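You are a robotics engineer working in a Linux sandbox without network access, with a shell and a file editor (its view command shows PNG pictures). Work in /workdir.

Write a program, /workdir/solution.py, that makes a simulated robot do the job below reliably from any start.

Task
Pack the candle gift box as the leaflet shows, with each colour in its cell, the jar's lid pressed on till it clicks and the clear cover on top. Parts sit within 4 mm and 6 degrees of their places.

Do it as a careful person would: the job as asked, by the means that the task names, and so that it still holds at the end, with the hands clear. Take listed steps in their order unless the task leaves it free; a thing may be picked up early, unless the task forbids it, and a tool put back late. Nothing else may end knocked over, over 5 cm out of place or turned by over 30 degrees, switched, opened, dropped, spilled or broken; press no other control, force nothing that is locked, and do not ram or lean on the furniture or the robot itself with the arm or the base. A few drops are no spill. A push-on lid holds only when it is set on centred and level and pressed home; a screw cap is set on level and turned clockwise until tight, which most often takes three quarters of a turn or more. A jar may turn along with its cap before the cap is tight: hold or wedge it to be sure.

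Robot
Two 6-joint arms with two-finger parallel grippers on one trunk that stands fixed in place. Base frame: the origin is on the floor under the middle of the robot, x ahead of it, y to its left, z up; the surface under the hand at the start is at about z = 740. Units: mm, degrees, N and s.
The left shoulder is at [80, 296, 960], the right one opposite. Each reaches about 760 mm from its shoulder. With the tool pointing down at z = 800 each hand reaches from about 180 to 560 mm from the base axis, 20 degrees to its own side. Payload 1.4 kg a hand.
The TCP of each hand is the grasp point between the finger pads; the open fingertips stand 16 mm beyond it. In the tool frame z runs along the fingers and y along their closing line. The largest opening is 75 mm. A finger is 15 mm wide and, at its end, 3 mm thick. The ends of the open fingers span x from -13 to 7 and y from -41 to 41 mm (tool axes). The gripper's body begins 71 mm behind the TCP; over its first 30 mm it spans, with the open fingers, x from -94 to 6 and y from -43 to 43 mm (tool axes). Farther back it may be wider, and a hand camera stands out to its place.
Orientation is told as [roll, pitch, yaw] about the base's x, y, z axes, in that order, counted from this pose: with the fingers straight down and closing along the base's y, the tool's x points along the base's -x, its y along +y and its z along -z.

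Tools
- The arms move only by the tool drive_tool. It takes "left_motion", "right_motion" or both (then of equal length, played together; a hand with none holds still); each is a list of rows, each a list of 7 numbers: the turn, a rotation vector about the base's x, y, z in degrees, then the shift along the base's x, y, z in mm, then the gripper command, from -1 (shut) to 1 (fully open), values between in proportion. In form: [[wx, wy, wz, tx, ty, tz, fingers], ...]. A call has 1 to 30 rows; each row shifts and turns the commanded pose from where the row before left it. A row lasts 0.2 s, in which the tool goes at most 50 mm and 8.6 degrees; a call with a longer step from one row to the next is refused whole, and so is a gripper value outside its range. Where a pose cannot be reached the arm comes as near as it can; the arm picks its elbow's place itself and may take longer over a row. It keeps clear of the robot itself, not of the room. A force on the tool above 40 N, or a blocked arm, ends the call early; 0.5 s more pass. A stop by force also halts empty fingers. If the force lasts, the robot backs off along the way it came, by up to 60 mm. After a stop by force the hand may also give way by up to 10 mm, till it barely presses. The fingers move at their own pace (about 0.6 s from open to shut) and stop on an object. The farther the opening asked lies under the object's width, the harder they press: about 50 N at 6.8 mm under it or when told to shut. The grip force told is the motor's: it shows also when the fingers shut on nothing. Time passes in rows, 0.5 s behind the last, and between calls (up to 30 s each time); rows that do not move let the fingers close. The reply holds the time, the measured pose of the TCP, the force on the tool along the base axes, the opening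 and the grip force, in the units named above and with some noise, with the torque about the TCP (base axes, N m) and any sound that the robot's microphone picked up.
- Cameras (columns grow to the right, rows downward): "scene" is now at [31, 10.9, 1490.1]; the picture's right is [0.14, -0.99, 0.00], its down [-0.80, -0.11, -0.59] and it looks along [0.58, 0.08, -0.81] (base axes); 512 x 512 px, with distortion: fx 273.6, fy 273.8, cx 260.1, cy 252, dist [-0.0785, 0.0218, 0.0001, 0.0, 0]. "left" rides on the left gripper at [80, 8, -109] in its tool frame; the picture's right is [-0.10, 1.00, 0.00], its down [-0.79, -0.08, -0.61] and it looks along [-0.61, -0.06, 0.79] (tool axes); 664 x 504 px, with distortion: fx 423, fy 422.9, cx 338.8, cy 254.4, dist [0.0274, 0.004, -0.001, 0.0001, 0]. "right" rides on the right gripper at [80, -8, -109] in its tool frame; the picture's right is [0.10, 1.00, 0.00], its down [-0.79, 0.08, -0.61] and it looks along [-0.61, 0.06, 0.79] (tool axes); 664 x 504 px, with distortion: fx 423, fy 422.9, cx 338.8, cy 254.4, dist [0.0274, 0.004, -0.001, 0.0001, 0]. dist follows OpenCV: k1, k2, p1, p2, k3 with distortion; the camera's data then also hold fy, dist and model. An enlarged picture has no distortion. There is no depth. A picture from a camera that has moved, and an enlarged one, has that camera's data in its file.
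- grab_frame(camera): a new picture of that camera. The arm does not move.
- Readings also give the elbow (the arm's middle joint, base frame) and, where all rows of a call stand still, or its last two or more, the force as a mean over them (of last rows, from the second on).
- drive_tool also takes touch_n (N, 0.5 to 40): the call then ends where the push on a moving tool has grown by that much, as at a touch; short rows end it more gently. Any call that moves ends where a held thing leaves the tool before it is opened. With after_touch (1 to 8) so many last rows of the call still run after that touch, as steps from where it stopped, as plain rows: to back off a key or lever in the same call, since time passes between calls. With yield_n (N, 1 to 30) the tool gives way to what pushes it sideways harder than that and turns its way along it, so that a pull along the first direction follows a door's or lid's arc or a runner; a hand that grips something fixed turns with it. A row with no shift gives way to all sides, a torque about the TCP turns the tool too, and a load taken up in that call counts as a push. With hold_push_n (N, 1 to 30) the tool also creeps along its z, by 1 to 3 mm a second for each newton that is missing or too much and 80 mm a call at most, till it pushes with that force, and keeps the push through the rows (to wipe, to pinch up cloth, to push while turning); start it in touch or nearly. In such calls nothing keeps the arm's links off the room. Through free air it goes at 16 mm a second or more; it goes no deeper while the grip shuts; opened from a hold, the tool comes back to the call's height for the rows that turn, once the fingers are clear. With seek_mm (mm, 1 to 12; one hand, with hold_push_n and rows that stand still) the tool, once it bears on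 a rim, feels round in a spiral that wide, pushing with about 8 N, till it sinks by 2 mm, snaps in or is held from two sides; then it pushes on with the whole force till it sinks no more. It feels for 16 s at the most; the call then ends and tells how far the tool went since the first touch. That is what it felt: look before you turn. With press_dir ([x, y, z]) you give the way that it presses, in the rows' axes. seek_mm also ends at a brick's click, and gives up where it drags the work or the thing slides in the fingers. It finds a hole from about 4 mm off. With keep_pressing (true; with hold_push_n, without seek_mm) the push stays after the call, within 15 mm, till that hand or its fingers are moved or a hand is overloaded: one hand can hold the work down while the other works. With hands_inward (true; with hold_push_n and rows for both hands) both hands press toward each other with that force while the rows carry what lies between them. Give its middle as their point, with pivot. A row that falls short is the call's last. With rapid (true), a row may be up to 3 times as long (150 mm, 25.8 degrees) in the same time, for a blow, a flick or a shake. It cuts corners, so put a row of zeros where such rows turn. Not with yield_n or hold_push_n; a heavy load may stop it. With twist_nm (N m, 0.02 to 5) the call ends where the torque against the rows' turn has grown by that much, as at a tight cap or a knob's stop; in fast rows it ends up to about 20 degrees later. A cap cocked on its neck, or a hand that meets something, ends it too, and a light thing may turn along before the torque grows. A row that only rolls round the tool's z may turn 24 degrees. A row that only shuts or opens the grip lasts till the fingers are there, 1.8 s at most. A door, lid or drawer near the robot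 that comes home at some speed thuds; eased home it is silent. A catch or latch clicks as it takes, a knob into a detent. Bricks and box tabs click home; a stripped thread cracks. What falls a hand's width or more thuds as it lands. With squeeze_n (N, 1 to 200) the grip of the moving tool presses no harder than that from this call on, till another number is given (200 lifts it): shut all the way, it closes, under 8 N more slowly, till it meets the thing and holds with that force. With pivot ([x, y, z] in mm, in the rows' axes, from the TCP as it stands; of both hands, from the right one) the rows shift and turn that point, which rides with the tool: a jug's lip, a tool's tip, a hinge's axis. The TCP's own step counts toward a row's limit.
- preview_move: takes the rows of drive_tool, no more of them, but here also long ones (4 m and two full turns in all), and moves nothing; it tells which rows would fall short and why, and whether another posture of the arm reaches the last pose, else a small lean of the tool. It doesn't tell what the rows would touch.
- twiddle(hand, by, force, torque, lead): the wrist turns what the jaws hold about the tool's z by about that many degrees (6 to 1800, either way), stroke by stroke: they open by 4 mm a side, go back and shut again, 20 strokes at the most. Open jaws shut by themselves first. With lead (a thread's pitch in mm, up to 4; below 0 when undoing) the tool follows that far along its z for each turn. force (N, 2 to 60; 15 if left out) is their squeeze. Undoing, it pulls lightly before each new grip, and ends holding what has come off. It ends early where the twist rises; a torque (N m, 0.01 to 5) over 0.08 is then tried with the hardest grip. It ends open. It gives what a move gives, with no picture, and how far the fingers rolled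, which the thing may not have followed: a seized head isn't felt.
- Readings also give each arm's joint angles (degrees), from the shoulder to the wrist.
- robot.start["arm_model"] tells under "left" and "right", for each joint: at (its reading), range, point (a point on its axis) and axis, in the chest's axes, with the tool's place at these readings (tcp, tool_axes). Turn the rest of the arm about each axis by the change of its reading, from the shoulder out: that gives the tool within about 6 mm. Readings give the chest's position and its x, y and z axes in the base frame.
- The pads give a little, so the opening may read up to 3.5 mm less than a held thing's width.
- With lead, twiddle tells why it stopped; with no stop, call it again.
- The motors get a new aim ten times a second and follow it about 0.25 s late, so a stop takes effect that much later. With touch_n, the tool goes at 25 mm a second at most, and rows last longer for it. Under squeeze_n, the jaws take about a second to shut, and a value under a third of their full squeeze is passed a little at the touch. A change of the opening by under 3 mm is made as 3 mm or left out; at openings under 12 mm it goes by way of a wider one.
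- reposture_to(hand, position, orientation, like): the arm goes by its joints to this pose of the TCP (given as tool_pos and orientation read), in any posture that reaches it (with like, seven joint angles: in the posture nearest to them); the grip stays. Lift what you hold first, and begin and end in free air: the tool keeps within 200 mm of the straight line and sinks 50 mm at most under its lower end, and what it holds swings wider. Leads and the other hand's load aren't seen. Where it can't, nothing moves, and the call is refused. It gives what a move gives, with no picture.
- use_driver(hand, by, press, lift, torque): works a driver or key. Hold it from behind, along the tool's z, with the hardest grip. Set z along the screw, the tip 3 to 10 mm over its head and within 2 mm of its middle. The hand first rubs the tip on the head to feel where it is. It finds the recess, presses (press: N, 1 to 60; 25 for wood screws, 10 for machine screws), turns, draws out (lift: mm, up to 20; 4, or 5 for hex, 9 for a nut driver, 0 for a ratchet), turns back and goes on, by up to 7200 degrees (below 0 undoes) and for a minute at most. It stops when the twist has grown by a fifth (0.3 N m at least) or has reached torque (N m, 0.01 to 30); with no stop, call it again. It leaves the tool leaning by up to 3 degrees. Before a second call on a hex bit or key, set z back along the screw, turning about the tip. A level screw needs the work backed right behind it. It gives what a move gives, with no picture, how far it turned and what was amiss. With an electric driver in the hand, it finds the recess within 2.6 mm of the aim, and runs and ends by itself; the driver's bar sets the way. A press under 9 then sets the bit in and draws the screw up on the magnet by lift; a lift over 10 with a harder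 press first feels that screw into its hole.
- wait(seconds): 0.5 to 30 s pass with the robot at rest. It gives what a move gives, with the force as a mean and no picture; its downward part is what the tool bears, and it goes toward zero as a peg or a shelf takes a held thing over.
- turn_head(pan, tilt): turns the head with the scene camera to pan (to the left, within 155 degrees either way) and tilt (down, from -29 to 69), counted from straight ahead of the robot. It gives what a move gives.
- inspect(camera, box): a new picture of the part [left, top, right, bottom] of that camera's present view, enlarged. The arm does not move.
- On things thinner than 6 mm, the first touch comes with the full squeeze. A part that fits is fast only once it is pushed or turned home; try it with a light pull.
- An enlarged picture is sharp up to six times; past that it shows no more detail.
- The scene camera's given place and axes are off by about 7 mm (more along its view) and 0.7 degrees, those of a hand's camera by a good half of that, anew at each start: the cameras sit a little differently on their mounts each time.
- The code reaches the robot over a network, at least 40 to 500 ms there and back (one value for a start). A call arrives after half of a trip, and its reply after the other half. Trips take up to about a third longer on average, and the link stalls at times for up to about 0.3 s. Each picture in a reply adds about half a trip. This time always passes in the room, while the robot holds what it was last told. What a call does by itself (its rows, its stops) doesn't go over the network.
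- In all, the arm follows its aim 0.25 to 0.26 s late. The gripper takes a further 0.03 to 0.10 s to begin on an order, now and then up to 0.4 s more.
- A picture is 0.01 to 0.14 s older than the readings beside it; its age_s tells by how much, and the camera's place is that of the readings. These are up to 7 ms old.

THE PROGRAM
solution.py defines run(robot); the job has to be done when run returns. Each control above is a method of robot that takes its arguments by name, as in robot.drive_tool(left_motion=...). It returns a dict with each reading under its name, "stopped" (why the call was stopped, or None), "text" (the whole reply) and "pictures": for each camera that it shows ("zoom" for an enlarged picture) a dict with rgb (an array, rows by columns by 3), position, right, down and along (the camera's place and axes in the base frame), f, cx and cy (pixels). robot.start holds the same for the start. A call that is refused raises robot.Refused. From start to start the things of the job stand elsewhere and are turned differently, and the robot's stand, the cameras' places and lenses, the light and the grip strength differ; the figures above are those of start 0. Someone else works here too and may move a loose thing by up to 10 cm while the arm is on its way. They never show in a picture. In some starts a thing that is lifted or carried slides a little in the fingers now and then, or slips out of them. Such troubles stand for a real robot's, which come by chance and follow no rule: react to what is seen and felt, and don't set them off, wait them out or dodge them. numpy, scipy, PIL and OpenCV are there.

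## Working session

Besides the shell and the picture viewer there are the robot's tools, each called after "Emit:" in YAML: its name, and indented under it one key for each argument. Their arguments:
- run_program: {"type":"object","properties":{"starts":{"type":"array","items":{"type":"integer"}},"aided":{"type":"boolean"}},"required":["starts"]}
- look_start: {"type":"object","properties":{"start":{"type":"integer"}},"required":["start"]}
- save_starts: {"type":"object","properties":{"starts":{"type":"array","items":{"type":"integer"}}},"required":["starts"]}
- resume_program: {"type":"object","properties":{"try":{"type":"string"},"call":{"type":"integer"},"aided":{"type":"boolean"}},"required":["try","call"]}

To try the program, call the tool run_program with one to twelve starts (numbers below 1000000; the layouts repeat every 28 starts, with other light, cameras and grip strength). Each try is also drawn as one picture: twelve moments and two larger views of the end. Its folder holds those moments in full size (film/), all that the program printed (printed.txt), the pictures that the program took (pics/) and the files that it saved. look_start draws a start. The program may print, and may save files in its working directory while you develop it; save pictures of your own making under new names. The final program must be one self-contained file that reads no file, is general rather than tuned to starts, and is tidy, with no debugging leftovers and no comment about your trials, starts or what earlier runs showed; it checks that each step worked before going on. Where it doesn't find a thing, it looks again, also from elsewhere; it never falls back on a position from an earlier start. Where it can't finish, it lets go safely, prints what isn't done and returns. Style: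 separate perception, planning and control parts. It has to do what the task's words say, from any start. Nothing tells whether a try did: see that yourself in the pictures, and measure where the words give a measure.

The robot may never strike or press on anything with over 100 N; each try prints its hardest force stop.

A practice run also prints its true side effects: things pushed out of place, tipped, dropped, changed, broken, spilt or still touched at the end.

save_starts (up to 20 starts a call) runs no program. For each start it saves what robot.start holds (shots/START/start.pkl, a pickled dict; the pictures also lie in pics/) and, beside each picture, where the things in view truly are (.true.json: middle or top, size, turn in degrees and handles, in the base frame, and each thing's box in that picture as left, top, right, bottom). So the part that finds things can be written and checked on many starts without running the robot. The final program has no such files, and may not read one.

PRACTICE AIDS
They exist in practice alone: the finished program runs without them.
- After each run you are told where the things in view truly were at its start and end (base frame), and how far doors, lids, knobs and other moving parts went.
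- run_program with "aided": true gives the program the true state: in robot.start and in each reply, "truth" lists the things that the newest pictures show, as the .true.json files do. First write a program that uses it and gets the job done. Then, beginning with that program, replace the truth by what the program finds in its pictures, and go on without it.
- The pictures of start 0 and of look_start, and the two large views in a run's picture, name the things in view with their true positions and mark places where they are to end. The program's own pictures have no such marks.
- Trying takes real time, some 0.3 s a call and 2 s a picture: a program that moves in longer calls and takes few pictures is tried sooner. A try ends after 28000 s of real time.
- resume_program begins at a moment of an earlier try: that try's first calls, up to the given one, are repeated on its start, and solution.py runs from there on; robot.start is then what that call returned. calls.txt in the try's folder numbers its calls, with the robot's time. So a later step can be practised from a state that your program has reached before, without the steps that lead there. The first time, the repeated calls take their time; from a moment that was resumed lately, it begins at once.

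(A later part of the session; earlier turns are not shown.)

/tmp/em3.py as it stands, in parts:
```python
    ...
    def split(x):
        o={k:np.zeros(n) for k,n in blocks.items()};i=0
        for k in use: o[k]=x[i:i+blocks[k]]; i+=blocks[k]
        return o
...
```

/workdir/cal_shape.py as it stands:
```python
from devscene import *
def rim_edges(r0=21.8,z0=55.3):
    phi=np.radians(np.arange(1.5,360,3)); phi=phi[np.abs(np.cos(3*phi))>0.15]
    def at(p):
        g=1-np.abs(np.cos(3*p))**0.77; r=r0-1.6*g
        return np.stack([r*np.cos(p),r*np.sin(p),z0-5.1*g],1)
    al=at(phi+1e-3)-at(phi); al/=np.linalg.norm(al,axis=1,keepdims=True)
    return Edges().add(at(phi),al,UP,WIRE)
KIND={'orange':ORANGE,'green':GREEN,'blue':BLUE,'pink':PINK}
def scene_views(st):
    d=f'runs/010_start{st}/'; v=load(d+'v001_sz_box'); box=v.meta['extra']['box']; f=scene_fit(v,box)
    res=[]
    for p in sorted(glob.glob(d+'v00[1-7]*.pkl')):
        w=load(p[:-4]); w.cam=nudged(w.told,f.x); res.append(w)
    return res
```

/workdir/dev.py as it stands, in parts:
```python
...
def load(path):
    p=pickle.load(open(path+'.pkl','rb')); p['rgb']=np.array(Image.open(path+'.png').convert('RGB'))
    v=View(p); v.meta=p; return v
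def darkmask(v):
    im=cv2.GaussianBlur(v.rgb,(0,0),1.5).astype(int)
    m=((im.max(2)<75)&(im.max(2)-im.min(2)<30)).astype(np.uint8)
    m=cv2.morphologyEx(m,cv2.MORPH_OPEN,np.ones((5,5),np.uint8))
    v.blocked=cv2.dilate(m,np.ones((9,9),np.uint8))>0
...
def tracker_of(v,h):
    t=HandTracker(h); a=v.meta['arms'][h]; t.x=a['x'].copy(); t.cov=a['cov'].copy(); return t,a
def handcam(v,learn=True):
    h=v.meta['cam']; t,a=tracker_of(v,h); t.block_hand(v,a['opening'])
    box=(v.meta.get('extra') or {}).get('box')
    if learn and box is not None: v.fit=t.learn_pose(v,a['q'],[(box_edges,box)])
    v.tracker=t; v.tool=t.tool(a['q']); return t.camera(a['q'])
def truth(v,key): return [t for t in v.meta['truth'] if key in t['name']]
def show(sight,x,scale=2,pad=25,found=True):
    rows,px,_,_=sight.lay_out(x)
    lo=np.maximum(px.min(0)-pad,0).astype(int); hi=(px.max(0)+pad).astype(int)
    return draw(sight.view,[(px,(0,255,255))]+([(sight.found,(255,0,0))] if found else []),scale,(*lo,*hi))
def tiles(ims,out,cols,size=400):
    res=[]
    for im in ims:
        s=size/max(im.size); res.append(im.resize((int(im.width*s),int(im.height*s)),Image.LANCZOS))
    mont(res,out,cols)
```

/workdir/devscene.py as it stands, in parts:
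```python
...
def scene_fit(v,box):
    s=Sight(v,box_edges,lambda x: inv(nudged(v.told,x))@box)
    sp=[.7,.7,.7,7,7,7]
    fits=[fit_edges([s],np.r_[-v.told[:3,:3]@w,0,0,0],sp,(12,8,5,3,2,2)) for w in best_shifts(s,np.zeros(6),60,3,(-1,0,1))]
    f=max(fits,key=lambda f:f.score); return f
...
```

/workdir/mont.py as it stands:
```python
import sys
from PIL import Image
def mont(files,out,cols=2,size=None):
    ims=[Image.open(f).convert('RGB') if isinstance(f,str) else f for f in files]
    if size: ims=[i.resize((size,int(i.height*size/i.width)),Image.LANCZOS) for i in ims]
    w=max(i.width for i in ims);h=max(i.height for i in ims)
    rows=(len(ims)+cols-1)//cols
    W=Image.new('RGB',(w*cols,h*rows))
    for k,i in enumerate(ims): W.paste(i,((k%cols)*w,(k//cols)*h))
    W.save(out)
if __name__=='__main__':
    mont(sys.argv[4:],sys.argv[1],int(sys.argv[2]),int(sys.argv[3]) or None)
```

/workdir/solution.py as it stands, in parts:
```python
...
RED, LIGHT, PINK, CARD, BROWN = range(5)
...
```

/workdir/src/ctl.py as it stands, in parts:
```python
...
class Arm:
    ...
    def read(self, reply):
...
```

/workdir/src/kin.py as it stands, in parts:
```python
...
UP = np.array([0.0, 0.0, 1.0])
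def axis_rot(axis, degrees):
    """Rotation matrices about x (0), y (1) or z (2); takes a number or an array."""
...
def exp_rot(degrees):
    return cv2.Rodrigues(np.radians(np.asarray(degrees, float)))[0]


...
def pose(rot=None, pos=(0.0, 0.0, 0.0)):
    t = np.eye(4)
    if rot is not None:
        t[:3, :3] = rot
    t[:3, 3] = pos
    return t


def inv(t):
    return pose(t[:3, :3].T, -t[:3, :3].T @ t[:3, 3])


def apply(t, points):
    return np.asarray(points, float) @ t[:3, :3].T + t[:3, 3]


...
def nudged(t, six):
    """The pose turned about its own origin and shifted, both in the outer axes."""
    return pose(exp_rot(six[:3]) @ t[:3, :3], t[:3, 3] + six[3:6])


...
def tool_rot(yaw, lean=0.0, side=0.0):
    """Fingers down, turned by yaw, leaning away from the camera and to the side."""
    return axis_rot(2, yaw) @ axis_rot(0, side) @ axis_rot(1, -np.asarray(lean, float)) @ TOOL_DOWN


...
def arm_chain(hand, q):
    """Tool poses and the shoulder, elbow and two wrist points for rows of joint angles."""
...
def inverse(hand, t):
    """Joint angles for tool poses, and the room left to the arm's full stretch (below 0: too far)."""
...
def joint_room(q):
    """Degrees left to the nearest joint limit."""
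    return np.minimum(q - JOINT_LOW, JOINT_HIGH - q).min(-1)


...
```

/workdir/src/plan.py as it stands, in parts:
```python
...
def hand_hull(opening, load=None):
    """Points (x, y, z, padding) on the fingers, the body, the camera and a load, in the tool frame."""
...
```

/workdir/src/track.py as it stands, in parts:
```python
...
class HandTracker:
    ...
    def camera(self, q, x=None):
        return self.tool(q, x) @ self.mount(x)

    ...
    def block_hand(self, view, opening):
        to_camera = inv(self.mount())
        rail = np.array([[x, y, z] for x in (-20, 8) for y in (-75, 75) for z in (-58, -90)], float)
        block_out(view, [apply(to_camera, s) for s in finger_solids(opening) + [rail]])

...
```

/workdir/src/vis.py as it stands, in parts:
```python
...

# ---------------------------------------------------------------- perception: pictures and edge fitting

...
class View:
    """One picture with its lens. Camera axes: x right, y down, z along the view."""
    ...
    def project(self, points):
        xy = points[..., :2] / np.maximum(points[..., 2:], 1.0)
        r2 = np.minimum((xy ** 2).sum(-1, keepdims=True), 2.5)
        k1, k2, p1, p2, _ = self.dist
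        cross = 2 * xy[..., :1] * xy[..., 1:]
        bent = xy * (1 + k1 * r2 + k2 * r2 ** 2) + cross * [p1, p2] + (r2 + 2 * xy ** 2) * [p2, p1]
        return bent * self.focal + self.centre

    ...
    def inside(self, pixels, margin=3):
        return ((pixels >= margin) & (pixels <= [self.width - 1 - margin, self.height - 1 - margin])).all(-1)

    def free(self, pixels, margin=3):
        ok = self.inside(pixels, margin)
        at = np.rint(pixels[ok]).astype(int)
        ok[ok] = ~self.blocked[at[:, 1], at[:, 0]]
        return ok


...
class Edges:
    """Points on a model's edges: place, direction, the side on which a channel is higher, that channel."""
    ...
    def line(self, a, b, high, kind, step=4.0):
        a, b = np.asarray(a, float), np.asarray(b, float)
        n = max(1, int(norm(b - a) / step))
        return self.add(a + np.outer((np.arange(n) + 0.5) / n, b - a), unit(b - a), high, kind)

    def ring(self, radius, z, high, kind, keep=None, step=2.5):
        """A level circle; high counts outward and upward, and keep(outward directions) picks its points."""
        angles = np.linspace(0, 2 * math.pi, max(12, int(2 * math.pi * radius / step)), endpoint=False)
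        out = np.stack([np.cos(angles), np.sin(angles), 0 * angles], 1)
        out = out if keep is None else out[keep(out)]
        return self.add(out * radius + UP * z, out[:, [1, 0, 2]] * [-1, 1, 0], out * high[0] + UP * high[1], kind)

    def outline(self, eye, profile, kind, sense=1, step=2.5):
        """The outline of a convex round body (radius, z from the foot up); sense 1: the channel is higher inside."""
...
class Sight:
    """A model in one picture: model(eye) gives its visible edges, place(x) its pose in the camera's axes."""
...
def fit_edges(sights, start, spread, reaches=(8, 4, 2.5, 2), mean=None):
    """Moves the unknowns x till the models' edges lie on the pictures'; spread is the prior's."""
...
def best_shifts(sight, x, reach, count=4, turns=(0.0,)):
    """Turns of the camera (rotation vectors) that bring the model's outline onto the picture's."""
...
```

View /tmp/m1.png

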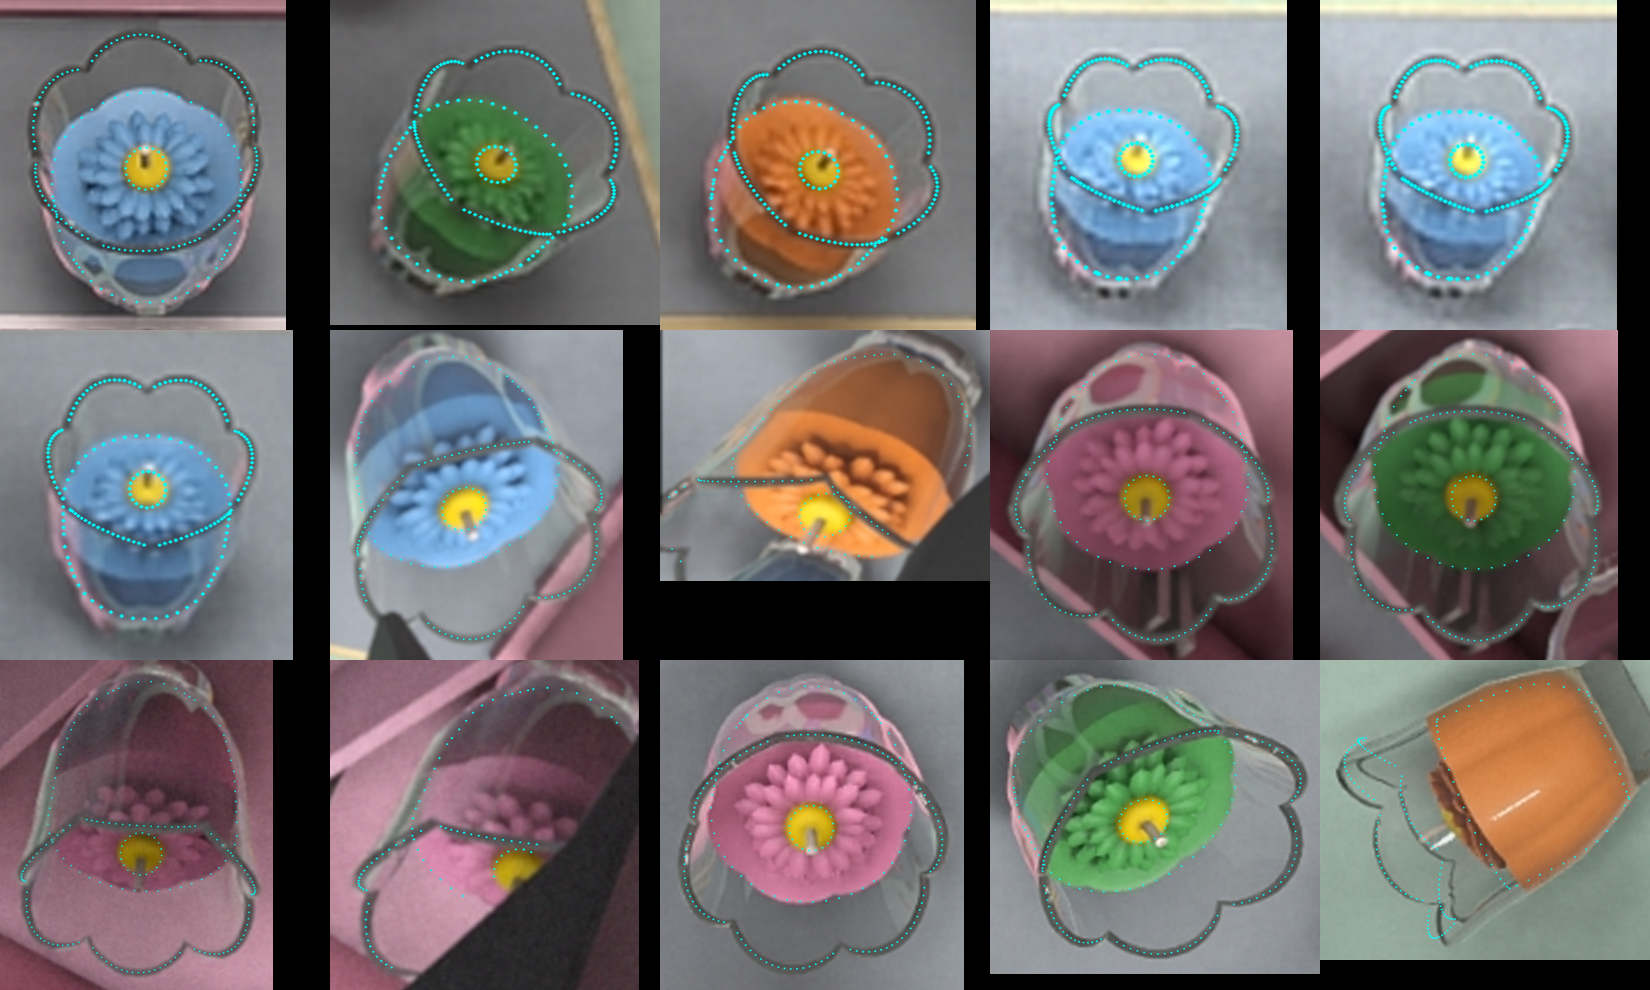

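```bash
cd /workdir; cat > /tmp/c2.py <<'E'
import sys; sys.path.insert(0,'/workdir')
from cal_shape import *
from scipy.optimize import least_squares
def near(eye,r): return lambda out: out@eye>r+4
def jar(eye,p):
    e=Edges().outline(eye,[(23,p[0]),(23,p[1])],ANY)
    e.ring(p[2],p[3],(1,0),PALE)
    e.ring(23,p[4],(-.7,.7),LIGHT,near(eye,23))
    return e
def lid(eye,p):
    e=Edges().outline(eye,[(p[2],p[0]),(p[2],p[1])],COOL,-1)
    e.ring(p[2],p[3],(-.7,.7),ANY,near(eye,23))
    return e
def collect(key,h):
    data=[]
    for st in (2,10,13):
        for w in scene_views(st):
            for t in truth(w,key):
                if t['tilt']<1 and w.inside(w.project(apply(inv(w.cam),t['centre'])),35): data.append((w,w.cam,pose(None,np.array(t['centre'])-UP*h/2),[.01,.01,.01,.4,.4,.01],0))
    for f in sorted(glob.glob('runs/009_*/v0[012]*_r*.pkl')+glob.glob('runs/010_*/*_r_*.pkl')):
        v=load(f[:-4])
        if not truth(v,key) or truth(v,key)[0]['tilt']>1 or '009' in f and int(f.split('/')[-1][1:4])>25: continue
        t=truth(v,key)[0]; tr,a=tracker_of(v,'right'); cam=tr.camera(a['q']); c=apply(inv(cam),t['centre']); tr.block_hand(v,a['opening'])
        if c[2]>220 or c[2]<50 or not v.free(v.project(c)[None],60)[0]: continue
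        data.append((v,handcam(v),pose(None,np.array(t['centre'])-UP*h/2),[1,1,.01,4,4,3],1))
    return data
def evalu(data,model,p,xs=None):
    out=[]
    for i,(v,cam,P,sp,search) in enumerate(data):
        s=Sight(v,lambda e:model(e,p),lambda x,cam=cam,P=P:inv(cam)@nudged(P,x))
        if xs is None:
            st=[np.zeros(6)]
            for w in best_shifts(s,np.zeros(6),45,3) if search else []:
                c=apply(inv(cam),P[:3,3]); st.append(np.r_[0,0,0,cam[:3,:3]@(exp_rot(w)@c-c)])
            f=max((fit_edges([s],x,sp,(10,8,5,3,2,2)) for x in st),key=lambda f:f.score)
        else: f=fit_edges([s],xs[i],sp,(3,2))
        out.append((s,f))
    return out
ims=[]
for key,h,model,p in (('white jar',48,jar,[.4,47.3,19.8,47,47.2]),('wooden',16,lid,[6.3,15.5,23,15.2])):
    data=collect(key,h); p=np.array(p,float); out=evalu(data,model,p)
    def sc(p): 
        o=evalu(data,model,p,[f.x for s,f in out]); return np.mean([f.share-.002*np.sum((f.x/d[3])**2) for (s,f),d in zip(o,data)]),o
    best,out=sc(p)
    for stp in (.6,.3,.15):
      for rep in range(2):
        for j in range(len(p)):
            for sg in (1,-1):
                q=p.copy(); q[j]+=sg*stp; b,o=sc(q)
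                if b>best: best,out,p=b,o,q; break
    print(key,len(data),p,best); print(np.array([f.share for s,f in out])); X=np.array([f.x for s,f in out]); m=np.array([d[4] for d in data])>0; print(X[~m].mean(0),X[m].mean(0),X[m].std(0))
    ims+=[show(s,f.x,3,10,False) for s,f in out[::max(1,len(out)//10)][:10]]
tiles(ims,'/tmp/m1.png',5,300)
E
time python3 /tmp/c2.py
```

```text
white jar 20 [ 1.3 46.4 19.2 47.  47.8] 0.7631497720482318
[0.85 0.84 0.82 0.85 0.85 0.82 0.8  0.71 0.7  0.73 0.66 0.74 0.76 0.73 0.69 0.77 0.7  0.48 0.92 0.91]
[-0.   -0.   -0.    0.1   0.15  0.  ] [-0.84  0.27 -0.   -1.11 -0.72  1.4 ] [0.6  0.63 0.   1.43 0.97 1.02]
wooden 11 [ 5.85 14.6  22.7  14.9 ] 0.7267031725092861
[0.87 0.88 0.72 0.68 0.61 0.62 0.83 0.82 0.71 0.45 0.85]
[-0.    0.   -0.    0.07  0.18 -0.  ] [-0.6  -0.17  0.   -3.09 -3.41  1.47] [0.41 0.56 0.   1.62 1.45 1.12]
real	0m16.156s
user	0m15.975s
sys	0m0.310s
```

View /tmp/m1.png

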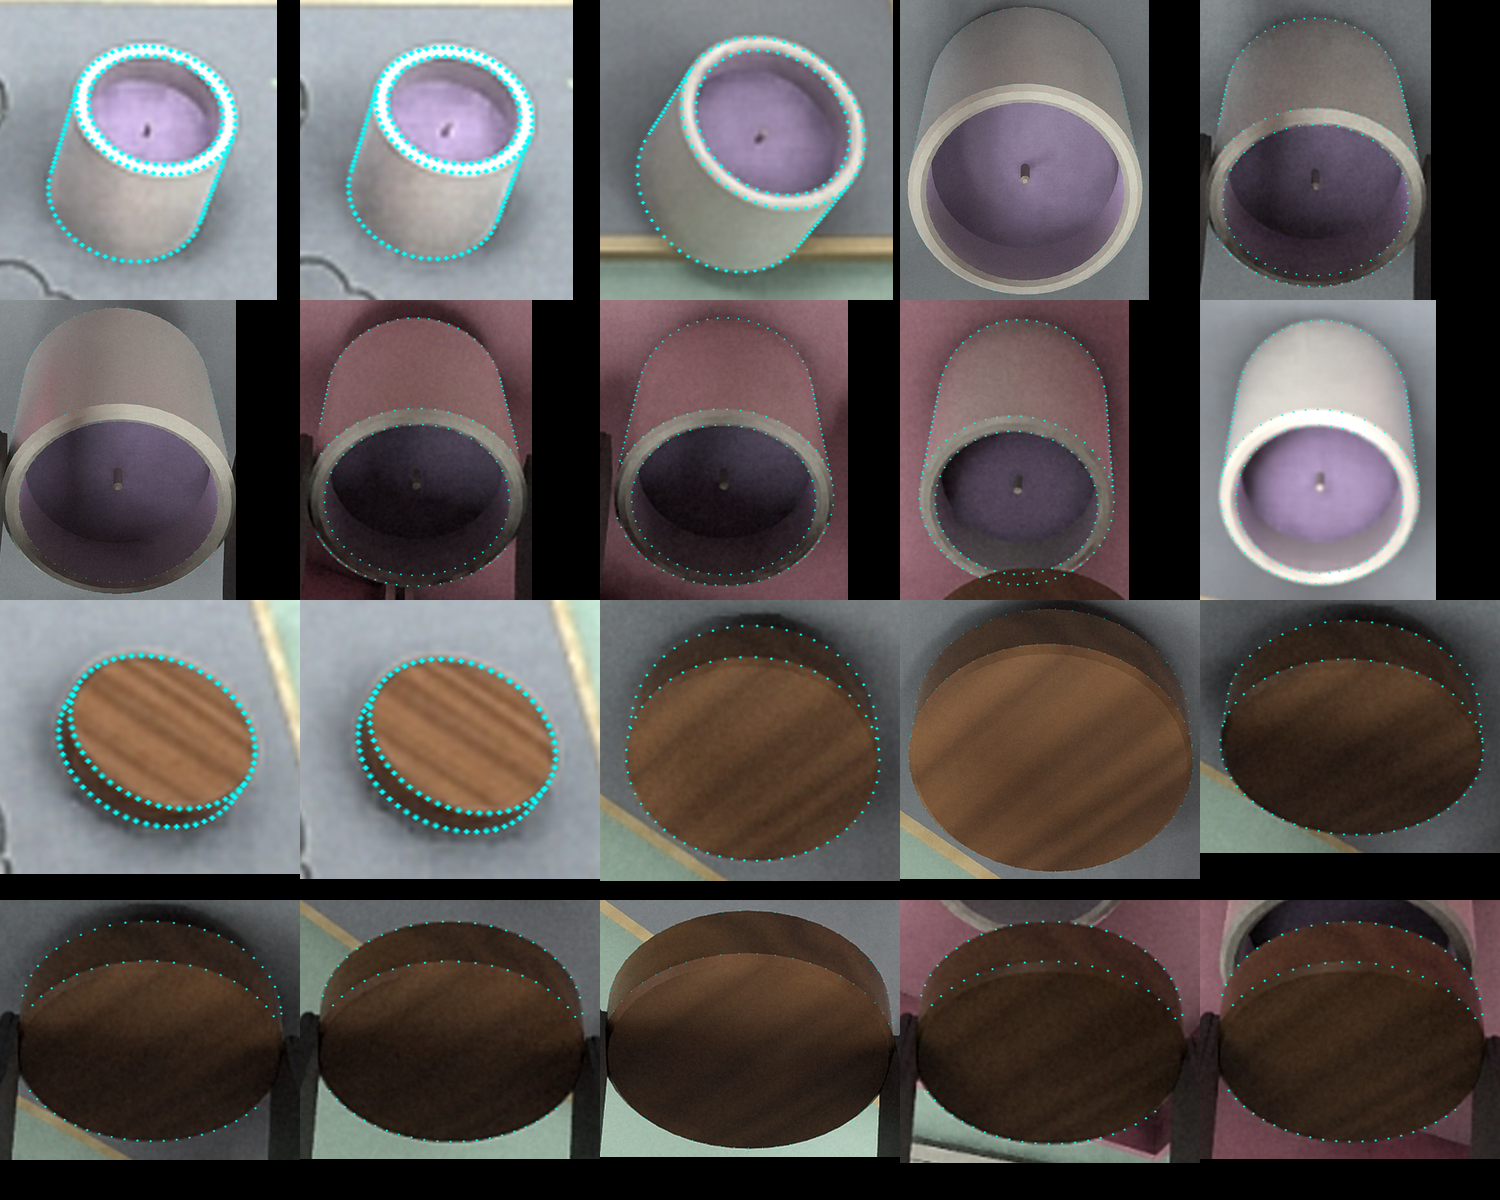

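```bash
cd /workdir; cat > /tmp/c3.py <<'E'
import sys; sys.path.insert(0,'/workdir')
from cal_shape import *
def cover(eye,p):
    hx,hy,top,w,tz,bx,bw,bz=p
    e=Edges()
    for s in (1,-1):
        e.line([-hx,s*hy,tz],[hx,s*hy,tz],UP,TRIM); e.line([s*hx,-hy,tz],[s*hx,-w-4,tz],UP,TRIM); e.line([s*hx,w+4,tz],[s*hx,hy,tz],UP,TRIM)
        for u in (1,-1):
            e.line([s*(bx+8),u*w,top],[s*hx,u*w,top],[0,u,0],PALE,3)
            e.line([s*hx,u*w,6],[s*hx,u*w,top],[0,u,0],PALE,3)
        if eye[0]*s<hx+10: e.line([s*hx,-w+2,top],[s*hx,w-2,top],[s,0,0],PALE,1)
    return e
data=[]
for st in (2,10,13):
    for w in scene_views(st):
        t=truth(w,'cover')
        if t and t[0]['tilt']<1 and w.inside(w.project(apply(inv(w.cam),t[0]['centre'])),100): data.append((w,w.cam,pose(axis_rot(2,t[0]['yaw']),np.array(t[0]['centre'])-UP*45),[.01,.01,.4,.4,.4,.01],0))
    x=nudged(w.told,scene_fit(load(f'runs/010_start{st}/v001_sz_box'),w.meta['extra']['box']).x)
    for f in sorted(glob.glob(f'runs/010_start{st}/*_sz_end.pkl')+glob.glob(f'runs/010_start{st}/*_cov*.pkl')):
        v=load(f[:-4]); t=truth(v,'cover')
        if not t: continue
        t=t[0]; P=pose(axis_rot(2,t['yaw']),np.array(t['centre'])-UP*45)
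        if 'sz' in f: darkmask(v); data.append((v,nudged(v.told,scene_fit(load(f'runs/010_start{st}/v001_sz_box'),w.meta['extra']['box']).x),P,[1,1,.5,.5,.5,.5],0))
        elif 'after' not in f: data.append((v,handcam(v,False),P,[1.5,1.5,1,4,4,3],1))
exec(open('/tmp/c2.py').read().split('def evalu')[1].split('ims=[]')[0].join(['def evalu','']))
p=np.array([94,100,72,6,2,36,8,84.]); model=cover; out=evalu(data,model,p)
def sc(p):
    o=evalu(data,model,p,[f.x for s,f in out]); return np.mean([f.share-.002*np.sum((f.x/d[3])**2) for (s,f),d in zip(o,data)]),o
best,out=sc(p)
for stp in (1,.5,.2):
  for rep in range(2):
    for j in range(5):
        for sg in (1,-1):
            q=p.copy(); q[j]+=sg*stp; b,o=sc(q)
            if b>best: best,out,p=b,o,q; break
print(len(data),p,best); print(np.array([np.r_[f.share,f.x] for s,f in out]))
tiles([show(s,f.x,2,10,False) for s,f in out[:12]],'/tmp/m1.png',4,420)
E
time python3 /tmp/c3.py
```

```text
23 [92.8 98.6 70.7  5.   2.7 36.   8.  84. ] 0.5315230596949171
[[ 0.78  0.    0.   -0.41  0.79  0.86  0.  ]
 [ 0.71  0.68  0.96 -0.43 -4.44  4.15  1.81]
 [ 0.62  0.72  0.97 -0.44 -4.59  4.3   1.73]
 [ 0.64  0.58  0.92 -0.14 -3.7   3.66  1.85]
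 [ 0.71  0.19  0.82 -0.31 -3.88  2.27  2.43]
 [ 0.62  1.14  0.28  0.41  0.08  3.21  4.22]
 [ 0.44  0.86 -0.2   0.33  0.45  0.67  0.38]
 [ 0.65  0.14 -0.38  0.02  0.58  1.57  0.98]
 [ 0.48  0.31 -0.57 -0.07  0.58  0.4   0.33]
 [ 0.23  0.34 -2.12 -0.09  2.25  0.92  1.13]
 [ 0.31 -0.05  0.46 -0.24  0.4  -0.16  0.14]
 [ 0.66 -0.    0.   -0.05  0.22  0.53  0.  ]
 [ 0.64  1.43  0.6  -0.06 -6.04  7.14  0.58]
 [ 0.61  1.45  0.78 -0.09 -5.68  6.22  0.72]
 [ 0.63  1.36  0.7  -0.13 -5.67  6.11  0.83]
 [ 0.65  0.98  1.7  -0.05 -5.84  6.51  1.97]
 [ 0.63  1.95  0.04  0.41  0.51  3.84  2.7 ]
 [ 0.38  0.69  0.11 -0.58  0.45  0.45  0.25]
 [ 0.52  1.91  0.21 -0.18 -1.21  0.24  1.17]
 [ 0.42  1.05  0.15 -0.61  0.39  0.28  0.24]
 [ 0.24  0.18 -1.75 -0.15  1.28 -1.87  0.25]
 [ 0.33 -0.22  0.3  -0.12  0.24 -0.    0.04]
 [ 0.49  0.   -0.    0.14  0.56  0.53  0.  ]]
real	0m19.062s
user	0m18.648s
sys	0m0.278s
```

View /tmp/m1.png

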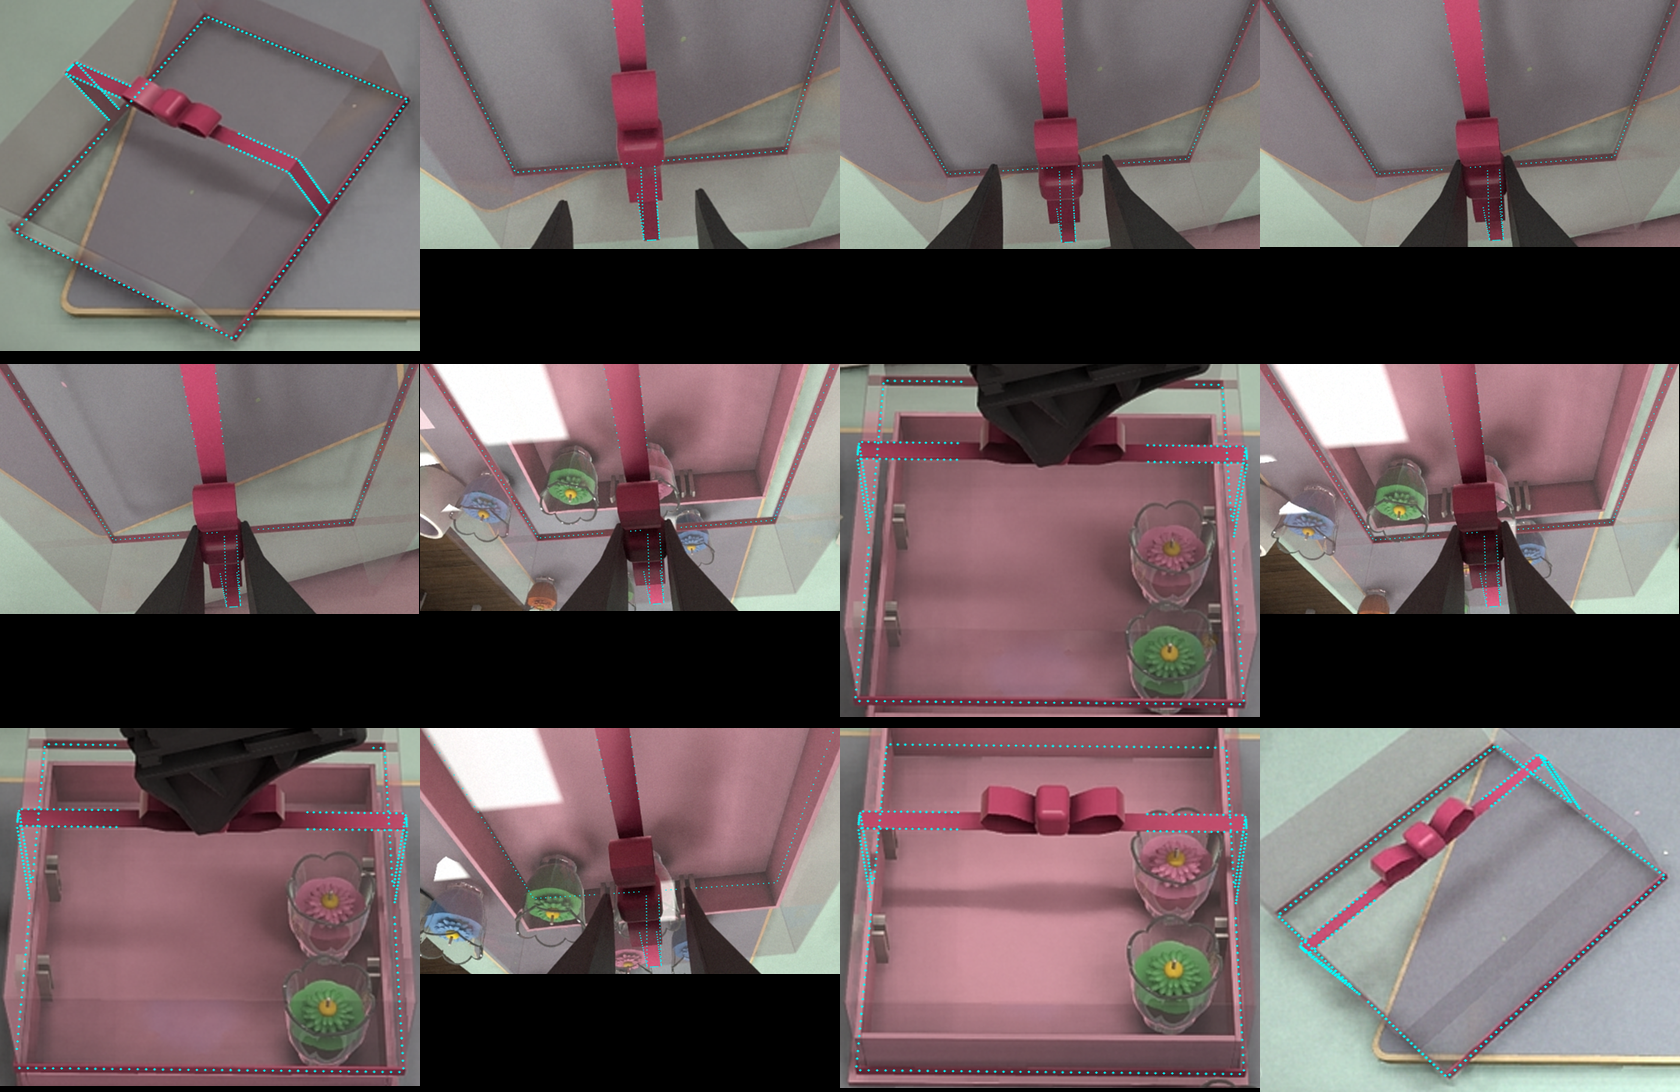

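```bash
cd /workdir
cat > /tmp/c4.py <<'E'
import sys; sys.path.insert(0,'/workdir')
from dev import *
L=pickle.load(open('layouts.pkl','rb'))
from collections import defaultdict
S=defaultdict(list); ims=[]
for s in range(20):
    st=pickle.load(open(f'shots/{s}/start.pkl','rb')); v=View(st['pictures']['scene']); (bx,by),th=L[s]
    import json; th=json.load(open(glob.glob(f'shots/{s}/pics/*scene*.true.json')[0]))['things']
    def at(p): return v.soft[int(round(p[1])),int(round(p[0]))]
    # offset of truth boxes vs told projection
    off=np.median([np.array([(t['box'][0]+t['box'][2])/2,(t['box'][1]+t['box'][3])/2])-v.project(apply(inv(v.told),t['centre'])) for t in th if 'tulip' in t['name']],0)-.5
    P=lambda p: v.project(apply(inv(v.told),p))+off
    hsv=cv2.cvtColor(v.rgb.astype(np.float32)/255,cv2.COLOR_RGB2HSV)
    def patch(p,r):
        u=np.rint(P(p)).astype(int); a=v.rgb[u[1]-r:u[1]+r+1,u[0]-r:u[0]+r+1].reshape(-1,3); return np.median(a,0)/255
    for t in th:
        k=t['name'].split()[0]
        if k in('pink','green','blue','orange'): S[k].append((s,*patch(np.array(t['centre'])+UP*(5 if t['tilt']<9 else 0),3)))
        if k=='white': S[k].append((s,*patch(np.array(t['centre'])+UP*20,2)))
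        if k=='wooden': S[k].append((s,*patch(np.array(t['centre'])+UP*6,2)))
    S['box'].append((s,*patch((bx,by-30,754),5))); S['table'].append((s,*patch((bx+350,by-420,740),4))); S['board'].append((s,*patch((bx+100,by-130,749),1)))
    c=P((bx,by,760)).astype(int); ims.append(Image.fromarray(v.rgb[max(c[1]-90,0):c[1]+80,max(c[0]-190,0):c[0]+190]))
for k,a in S.items():
    a=np.array(a); h=cv2.cvtColor(a[None,:,1:].astype(np.float32),cv2.COLOR_RGB2HSV)[0]
    if k in('pink','box'): h[:,0]=(h[:,0]+180)%360+180
    print(k,len(a),'H',np.percentile(h[:,0],[0,8,50,92,100]).round(),'S',np.percentile(h[:,1],[0,8,50,92,100]),'V',np.percentile(h[:,2],[0,8,50,92,100]))
mont(ims,'/tmp/m1.png',4)
E
python3 /tmp/c4.py
```

```text
Traceback (most recent call last):
  File "/tmp/c4.py", line 11, in <module>
    off=np.median([np.array([(t['box'][0]+t['box'][2])/2,(t['box'][1]+t['box'][3])/2])-v.project(apply(inv(v.told),t['centre'])) for t in th if 'tulip' in t['name']],0)-.5
                              ~^^^^^^^
KeyError: 'box'
```

View /tmp/m1.png

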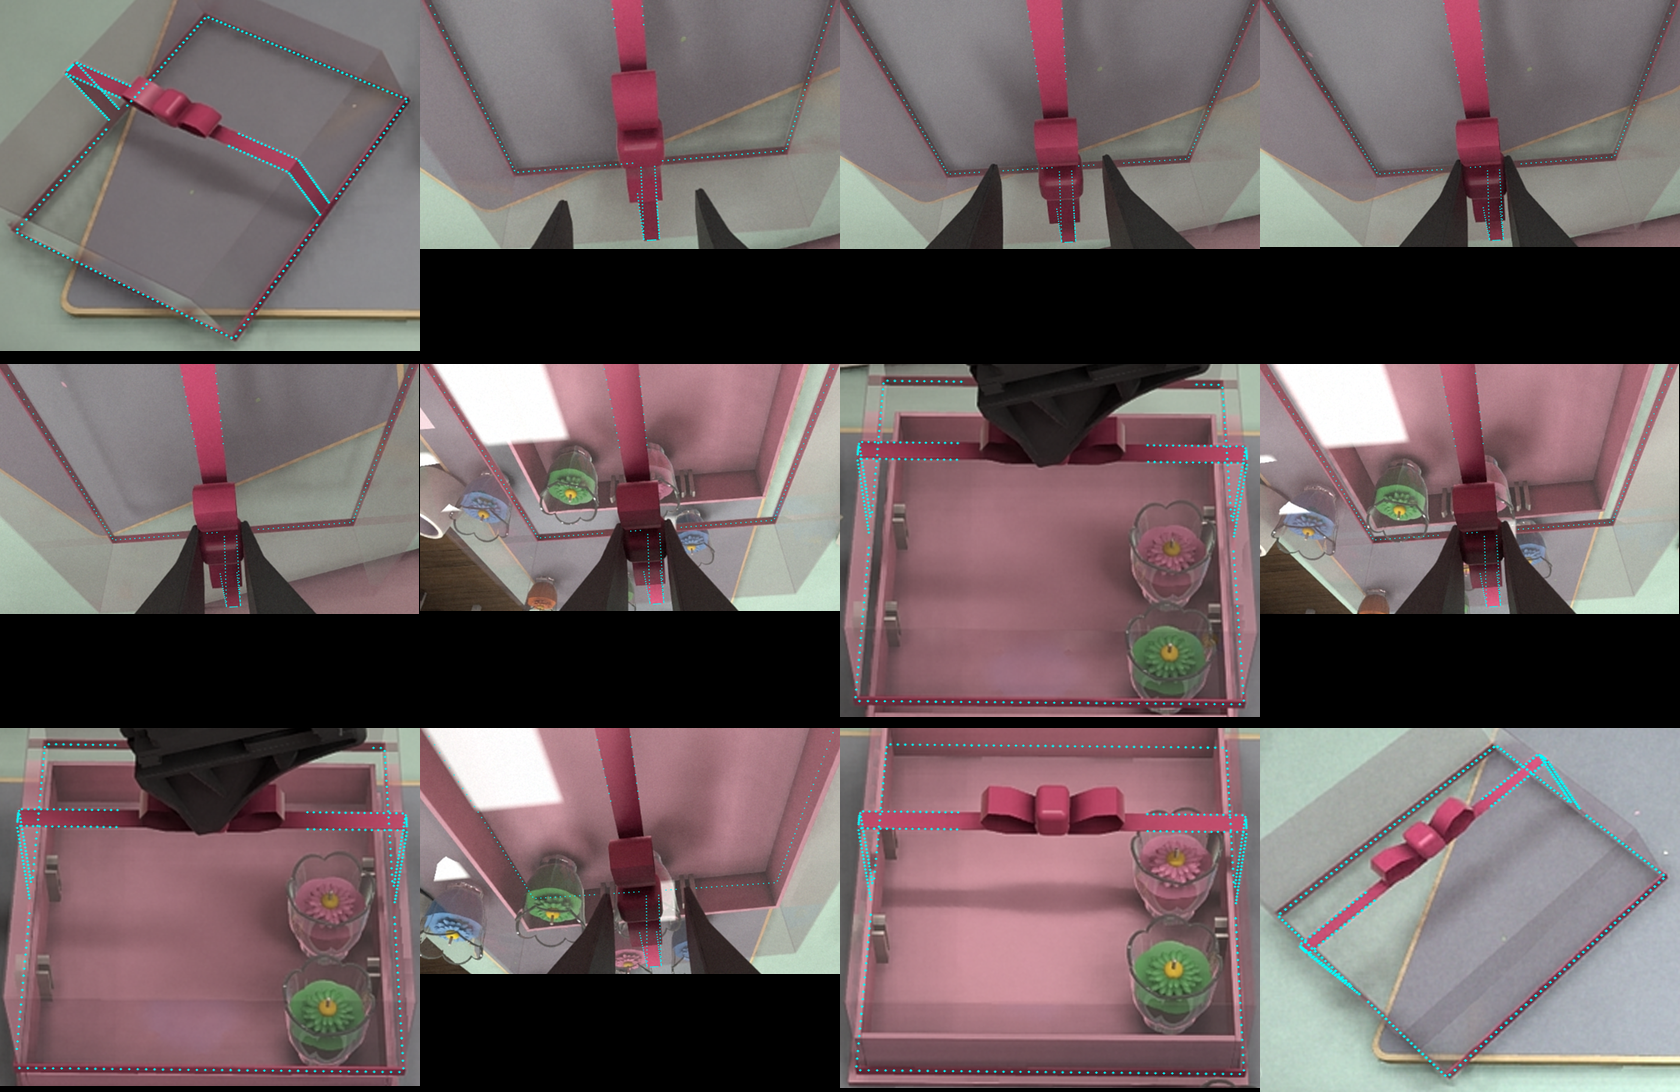

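```bash
cd /workdir; sed -i "s/\['things'\]$/['things']; th=[t for t in th if 'box' in t]/" /tmp/c4.py; python3 /tmp/c4.py
```

```text
pink 40 H [342. 345. 350. 356. 365.] S [0.08 0.27 0.32 0.36 0.38] V [0.17 0.6  0.81 0.91 0.96]
green 35 H [  0.  95. 103. 111. 123.] S [0.01 0.26 0.43 0.49 0.5 ] V [0.14 0.42 0.59 0.69 0.75]
orange 39 H [ 0. 25. 28. 30. 45.] S [0.1  0.28 0.66 0.72 0.73] V [0.18 0.45 0.8  0.91 0.96]
blue 39 H [196. 201. 206. 209. 210.] S [0.21 0.26 0.32 0.35 0.37] V [0.48 0.58 0.68 0.81 0.87]
white 20 H [ 30. 244. 274. 293. 313.] S [0.03 0.1  0.17 0.2  0.21] V [0.2  0.45 0.63 0.69 0.8 ]
wooden 16 H [15. 23. 25. 28. 29.] S [0.3  0.38 0.47 0.53 0.53] V [0.31 0.45 0.5  0.6  0.72]
box 20 H [305. 334. 343. 349. 356.] S [0.1  0.19 0.24 0.28 0.28] V [0.68 0.87 0.93 0.98 1.  ]
table 20 H [  0.  19. 141. 344. 353.] S [0.03 0.07 0.12 0.16 0.2 ] V [0.06 0.16 0.8  0.93 1.  ]
board 20 H [ 24.  53.  96. 218. 227.] S [0.03 0.03 0.06 0.1  0.15] V [0.61 0.64 0.69 0.85 0.87]
```

View /tmp/m1.png

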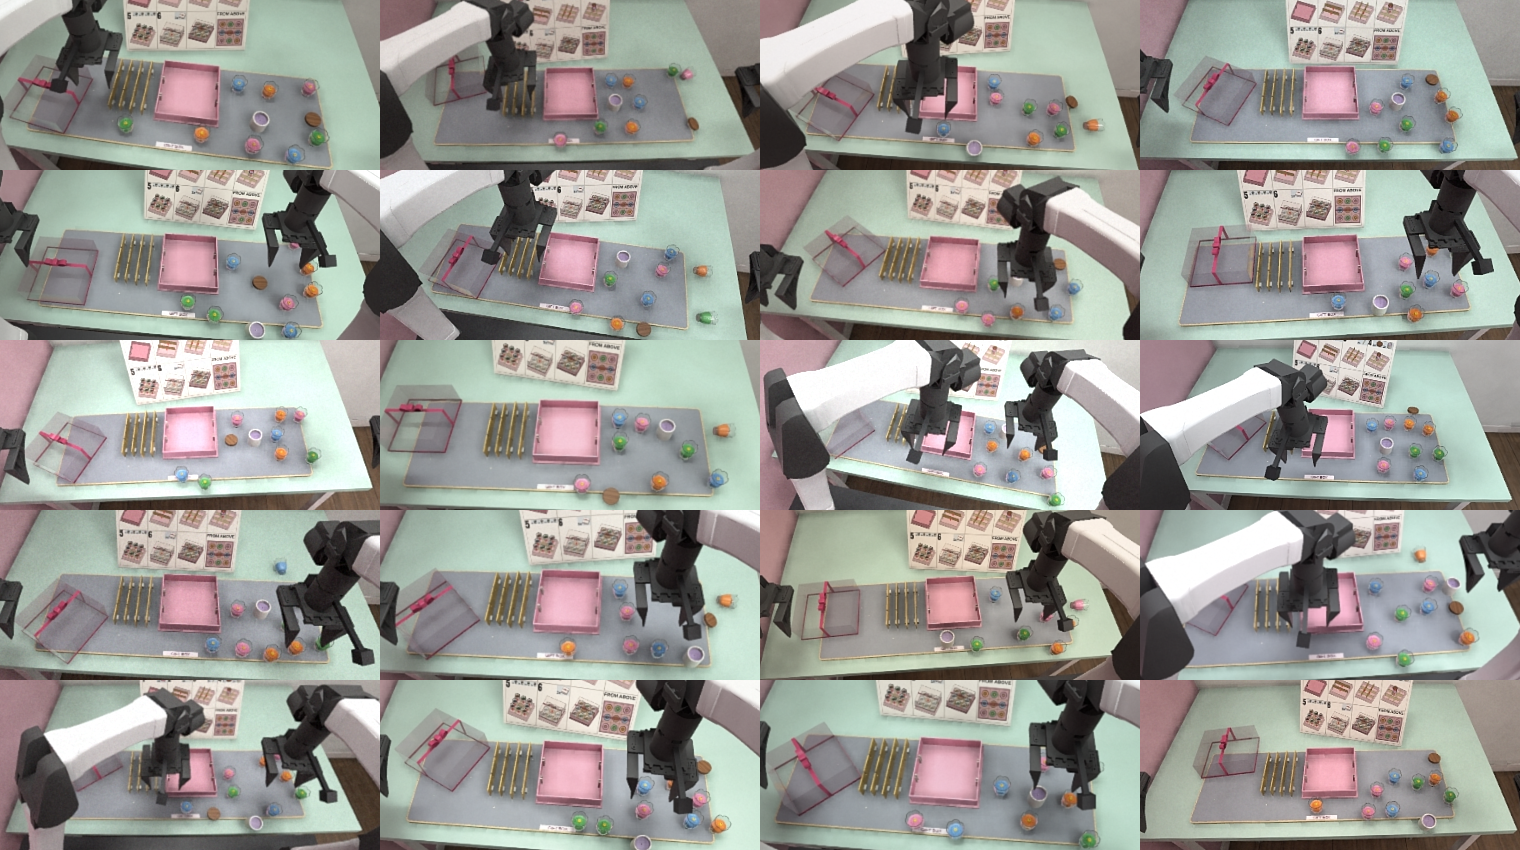

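```bash
cd /workdir; cat > /tmp/park.py <<'E'
import sys; sys.path.insert(0,'/workdir/src')
from plan import *
np.set_printoptions(precision=1,suppress=True,linewidth=160)
eye=np.array([31,5,1490.]); hull=hand_hull(75)
res=[]
for x in (100,140,180,220,260):
 for y in (380,420,460):
  for z in (950,1000,1050,1100,1150):
   for yaw in (-30,0,30,60):
    for lean in (-30,-15,0,15,30):
     T=pose(tool_rot(yaw,lean),(x,y,z)); q,room=inverse('left',T)
     if min(room,joint_room(q))<10: continue
     _,ch=arm_chain('left',q)
     pts=[np.c_[apply(T,hull[:,:3]),hull[:,3]+10]]
     for a,b,r in zip(ch,ch[1:],(60,55,50)): pts.append(np.c_[np.linspace(a,b,6),np.full(6,r)])
     p=np.vstack(pts); k=(eye[2]-800)/np.maximum(eye[2]-p[:,2],30); sh=eye[:2]+(p[:,:2]-eye[:2])*k[:,None]; r=p[:,3]*k
     d=np.maximum(190-sh[:,0],sh[:,1]-640)-r
     res.append((d.min(),(p[:,1]+p[:,3]).max(),x,y,z,yaw,lean,*q))
res=np.array(res); ok=res[(res[:,0]>-10)&(res[:,1]<540)]
work=inverse('left',pose(tool_rot(-20,15),(420,150,880)))[0]; print(work)
print(ok[np.argsort(np.abs(ok[:,7:]-work).max(1))][:14])
E
python3 /tmp/park.py; python3 - <<'E'
import pickle,numpy as np
for s in range(20):
    st=pickle.load(open(f'/workdir/shots/{s}/start.pkl','rb')); print(s,np.round(st['left_tool_pos']),np.round(st['right_tool_pos']),np.round(st['left_orientation']),np.round(st['right_orientation']),st.get('head pan, tilt'))
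E
```

```text
[22.6 24.6 96.8 43.6 90.7  2.5]
[[  14.5  539.3  260.   460.  1100.    30.    30.   -40.5  -15.2   91.7   73.9   84.8   -9.1]]
0 [356. 237. 966.] [ 281. -432. 1010.] [-0.  0. -0.] [-0.  1. -1.] [8.0, 54.1]
1 [310. 117. 967.] [ 241. -489.  993.] [-1.  0. -1.] [-0.  0. -0.] [-0.8, 56.4]
2 [ 264.   60. 1013.] [ 245. -483.  963.] [-1.  0. -1.] [-0.  0. -1.] [3.6, 62.3]
3 [298. 409. 985.] [ 219. -510.  965.] [0. 0. 0.] [-0.  0. -1.] [-0.3, 60.4]
4 [288. 420. 961.] [ 335. -253.  966.] [0. 1. 1.] [-1. -0.  0.] [5.2, 58.7]
5 [ 295.  157. 1004.] [ 279. -440.  965.] [ 0. -0. -1.] [ 0.  1. -1.] [8.2, 65.6]
6 [236. 494. 964.] [320. -91. 966.] [0. 0. 1.] [-0. -0.  1.] [5.4, 61.3]
7 [284. 429. 997.] [ 316. -236. 1023.] [0. 1. 1.] [1. 0. 0.] [-2.9, 58.8]
8 [253. 474. 986.] [ 273. -451.  964.] [0. 0. 0.] [-0.  0. -1.] [-2.9, 65.2]
9 [ 260.  469. 1006.] [ 266. -459.  964.] [0. 0. 0.] [-0.  1. -1.] [1.6, 68.3]
10 [ 264.   59. 1014.] [ 348. -190.  966.] [-0.  0. -1.] [-1. -0.  0.] [10.8, 62.1]
11 [309. 122. 966.] [ 253. -479. 1008.] [-0.  0. -1.] [-0.  0. -1.] [1.9, 49.6]
12 [292. 410. 965.] [ 293. -265.  988.] [0. 1. 1.] [0. 0. 0.] [3.0, 53.2]
13 [241. 487. 964.] [ 312. -115.  966.] [0. 0. 1.] [-0. -0.  1.] [2.4, 68.4]
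14 [296. 400. 962.] [ 295. -261.  966.] [0. 1. 0.] [1. 0. 0.] [-4.0, 67.0]
15 [272. -10. 969.] [ 314. -419. 1002.] [-0. -0. -1.] [-0.  0. -0.] [-3.7, 58.5]
16 [272.   6. 969.] [ 261. -296. 1006.] [ 0. -0. -1.] [ 1. -0.  0.] [-0.6, 56.1]
17 [274. 445. 966.] [ 297. -151.  992.] [0. 0. 1.] [0. 0. 0.] [4.6, 68.8]
18 [251. 477. 989.] [ 303. -135.  966.] [0. 0. 1.] [0. 0. 0.] [4.3, 65.9]
19 [ 254.  477. 1024.] [ 274. -453.  964.] [1. 0. 0.] [-0.  0. -1.] [-1.5, 54.6]
```

```bash
cd /workdir; sed -i 's/^res=np.array(res).*/res=np.array(res); ok=res[(res[:,0]>-60)\&(res[:,1]<525)]/; s/for x in (100,140,180,220,260)/for x in (140,180,220,260,300)/; s/for z in (950,1000,1050,1100,1150)/for z in (950,1000,1050,1100,1150,1200,1250)/; s/for lean in (-30,-15,0,15,30)/for lean in (0,15,30,45,60)/; s/for y in (380,420,460)/for y in (340,380,420,450)/' /tmp/park.py; python3 /tmp/park.py; cat runs/010_start2/calls.txt | head -8
```

```text
[22.6 24.6 96.8 43.6 90.7  2.5]
[[ -31.9  503.9  300.   450.  1150.    60.    45.   -20.9  -14.    83.8   72.4  116.5   29.9]
 [ -21.   494.   300.   450.  1200.    60.    60.   -13.9  -19.4   83.9   65.3  128.6   27.4]
 [  17.4  436.4  300.   380.  1250.    30.    60.    -8.   -21.2   70.9   72.2  108.9   11.4]
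 [  19.3  476.4  300.   420.  1250.    30.    60.   -23.7  -20.    71.2   69.    95.4    3.2]
 [ -13.7  487.9  300.   420.  1150.    30.    45.   -24.9  -21.4   90.    66.5   93.6    3.6]
 [  18.5  411.5  300.   340.  1250.     0.    60.   -18.7  -23.    71.7   72.7   73.9   -9.6]
 [ -31.9  503.9  260.   450.  1150.    60.    45.   -25.6  -21.4   88.7   73.2  113.5   25.8]
 [ -35.   499.3  300.   420.  1100.    30.    30.   -25.9  -12.9   90.1   72.9   92.1    3.6]
 [  -5.6  451.5  300.   380.  1150.     0.    45.   -27.5  -22.1   89.5   71.    70.9  -20.2]
 [ -21.   494.   260.   450.  1200.    60.    60.   -17.7  -26.6   87.8   66.8  125.7   24.5]
 [  17.6  436.4  260.   380.  1250.    30.    60.   -11.4  -27.    72.5   75.8  106.     9.6]
 [  19.3  476.4  300.   420.  1200.    30.    60.   -23.7  -28.6   91.    57.8   95.4    3.2]
 [ -35.   499.3  260.   420.  1100.    30.    30.   -31.2  -19.9   94.7   75.1   89.4   -1. ]
 [ -13.7  487.9  260.   420.  1150.    30.    45.   -31.5  -27.7   92.9   69.8   88.9   -1.1]]
1 4.7 s drive_tool
2 7.5 s drive_tool
3 8.8 s turn_head
4 9.0 s grab_frame
5 9.3 s inspect
6 9.6 s inspect
7 9.9 s inspect
8 10.2 s inspect
```

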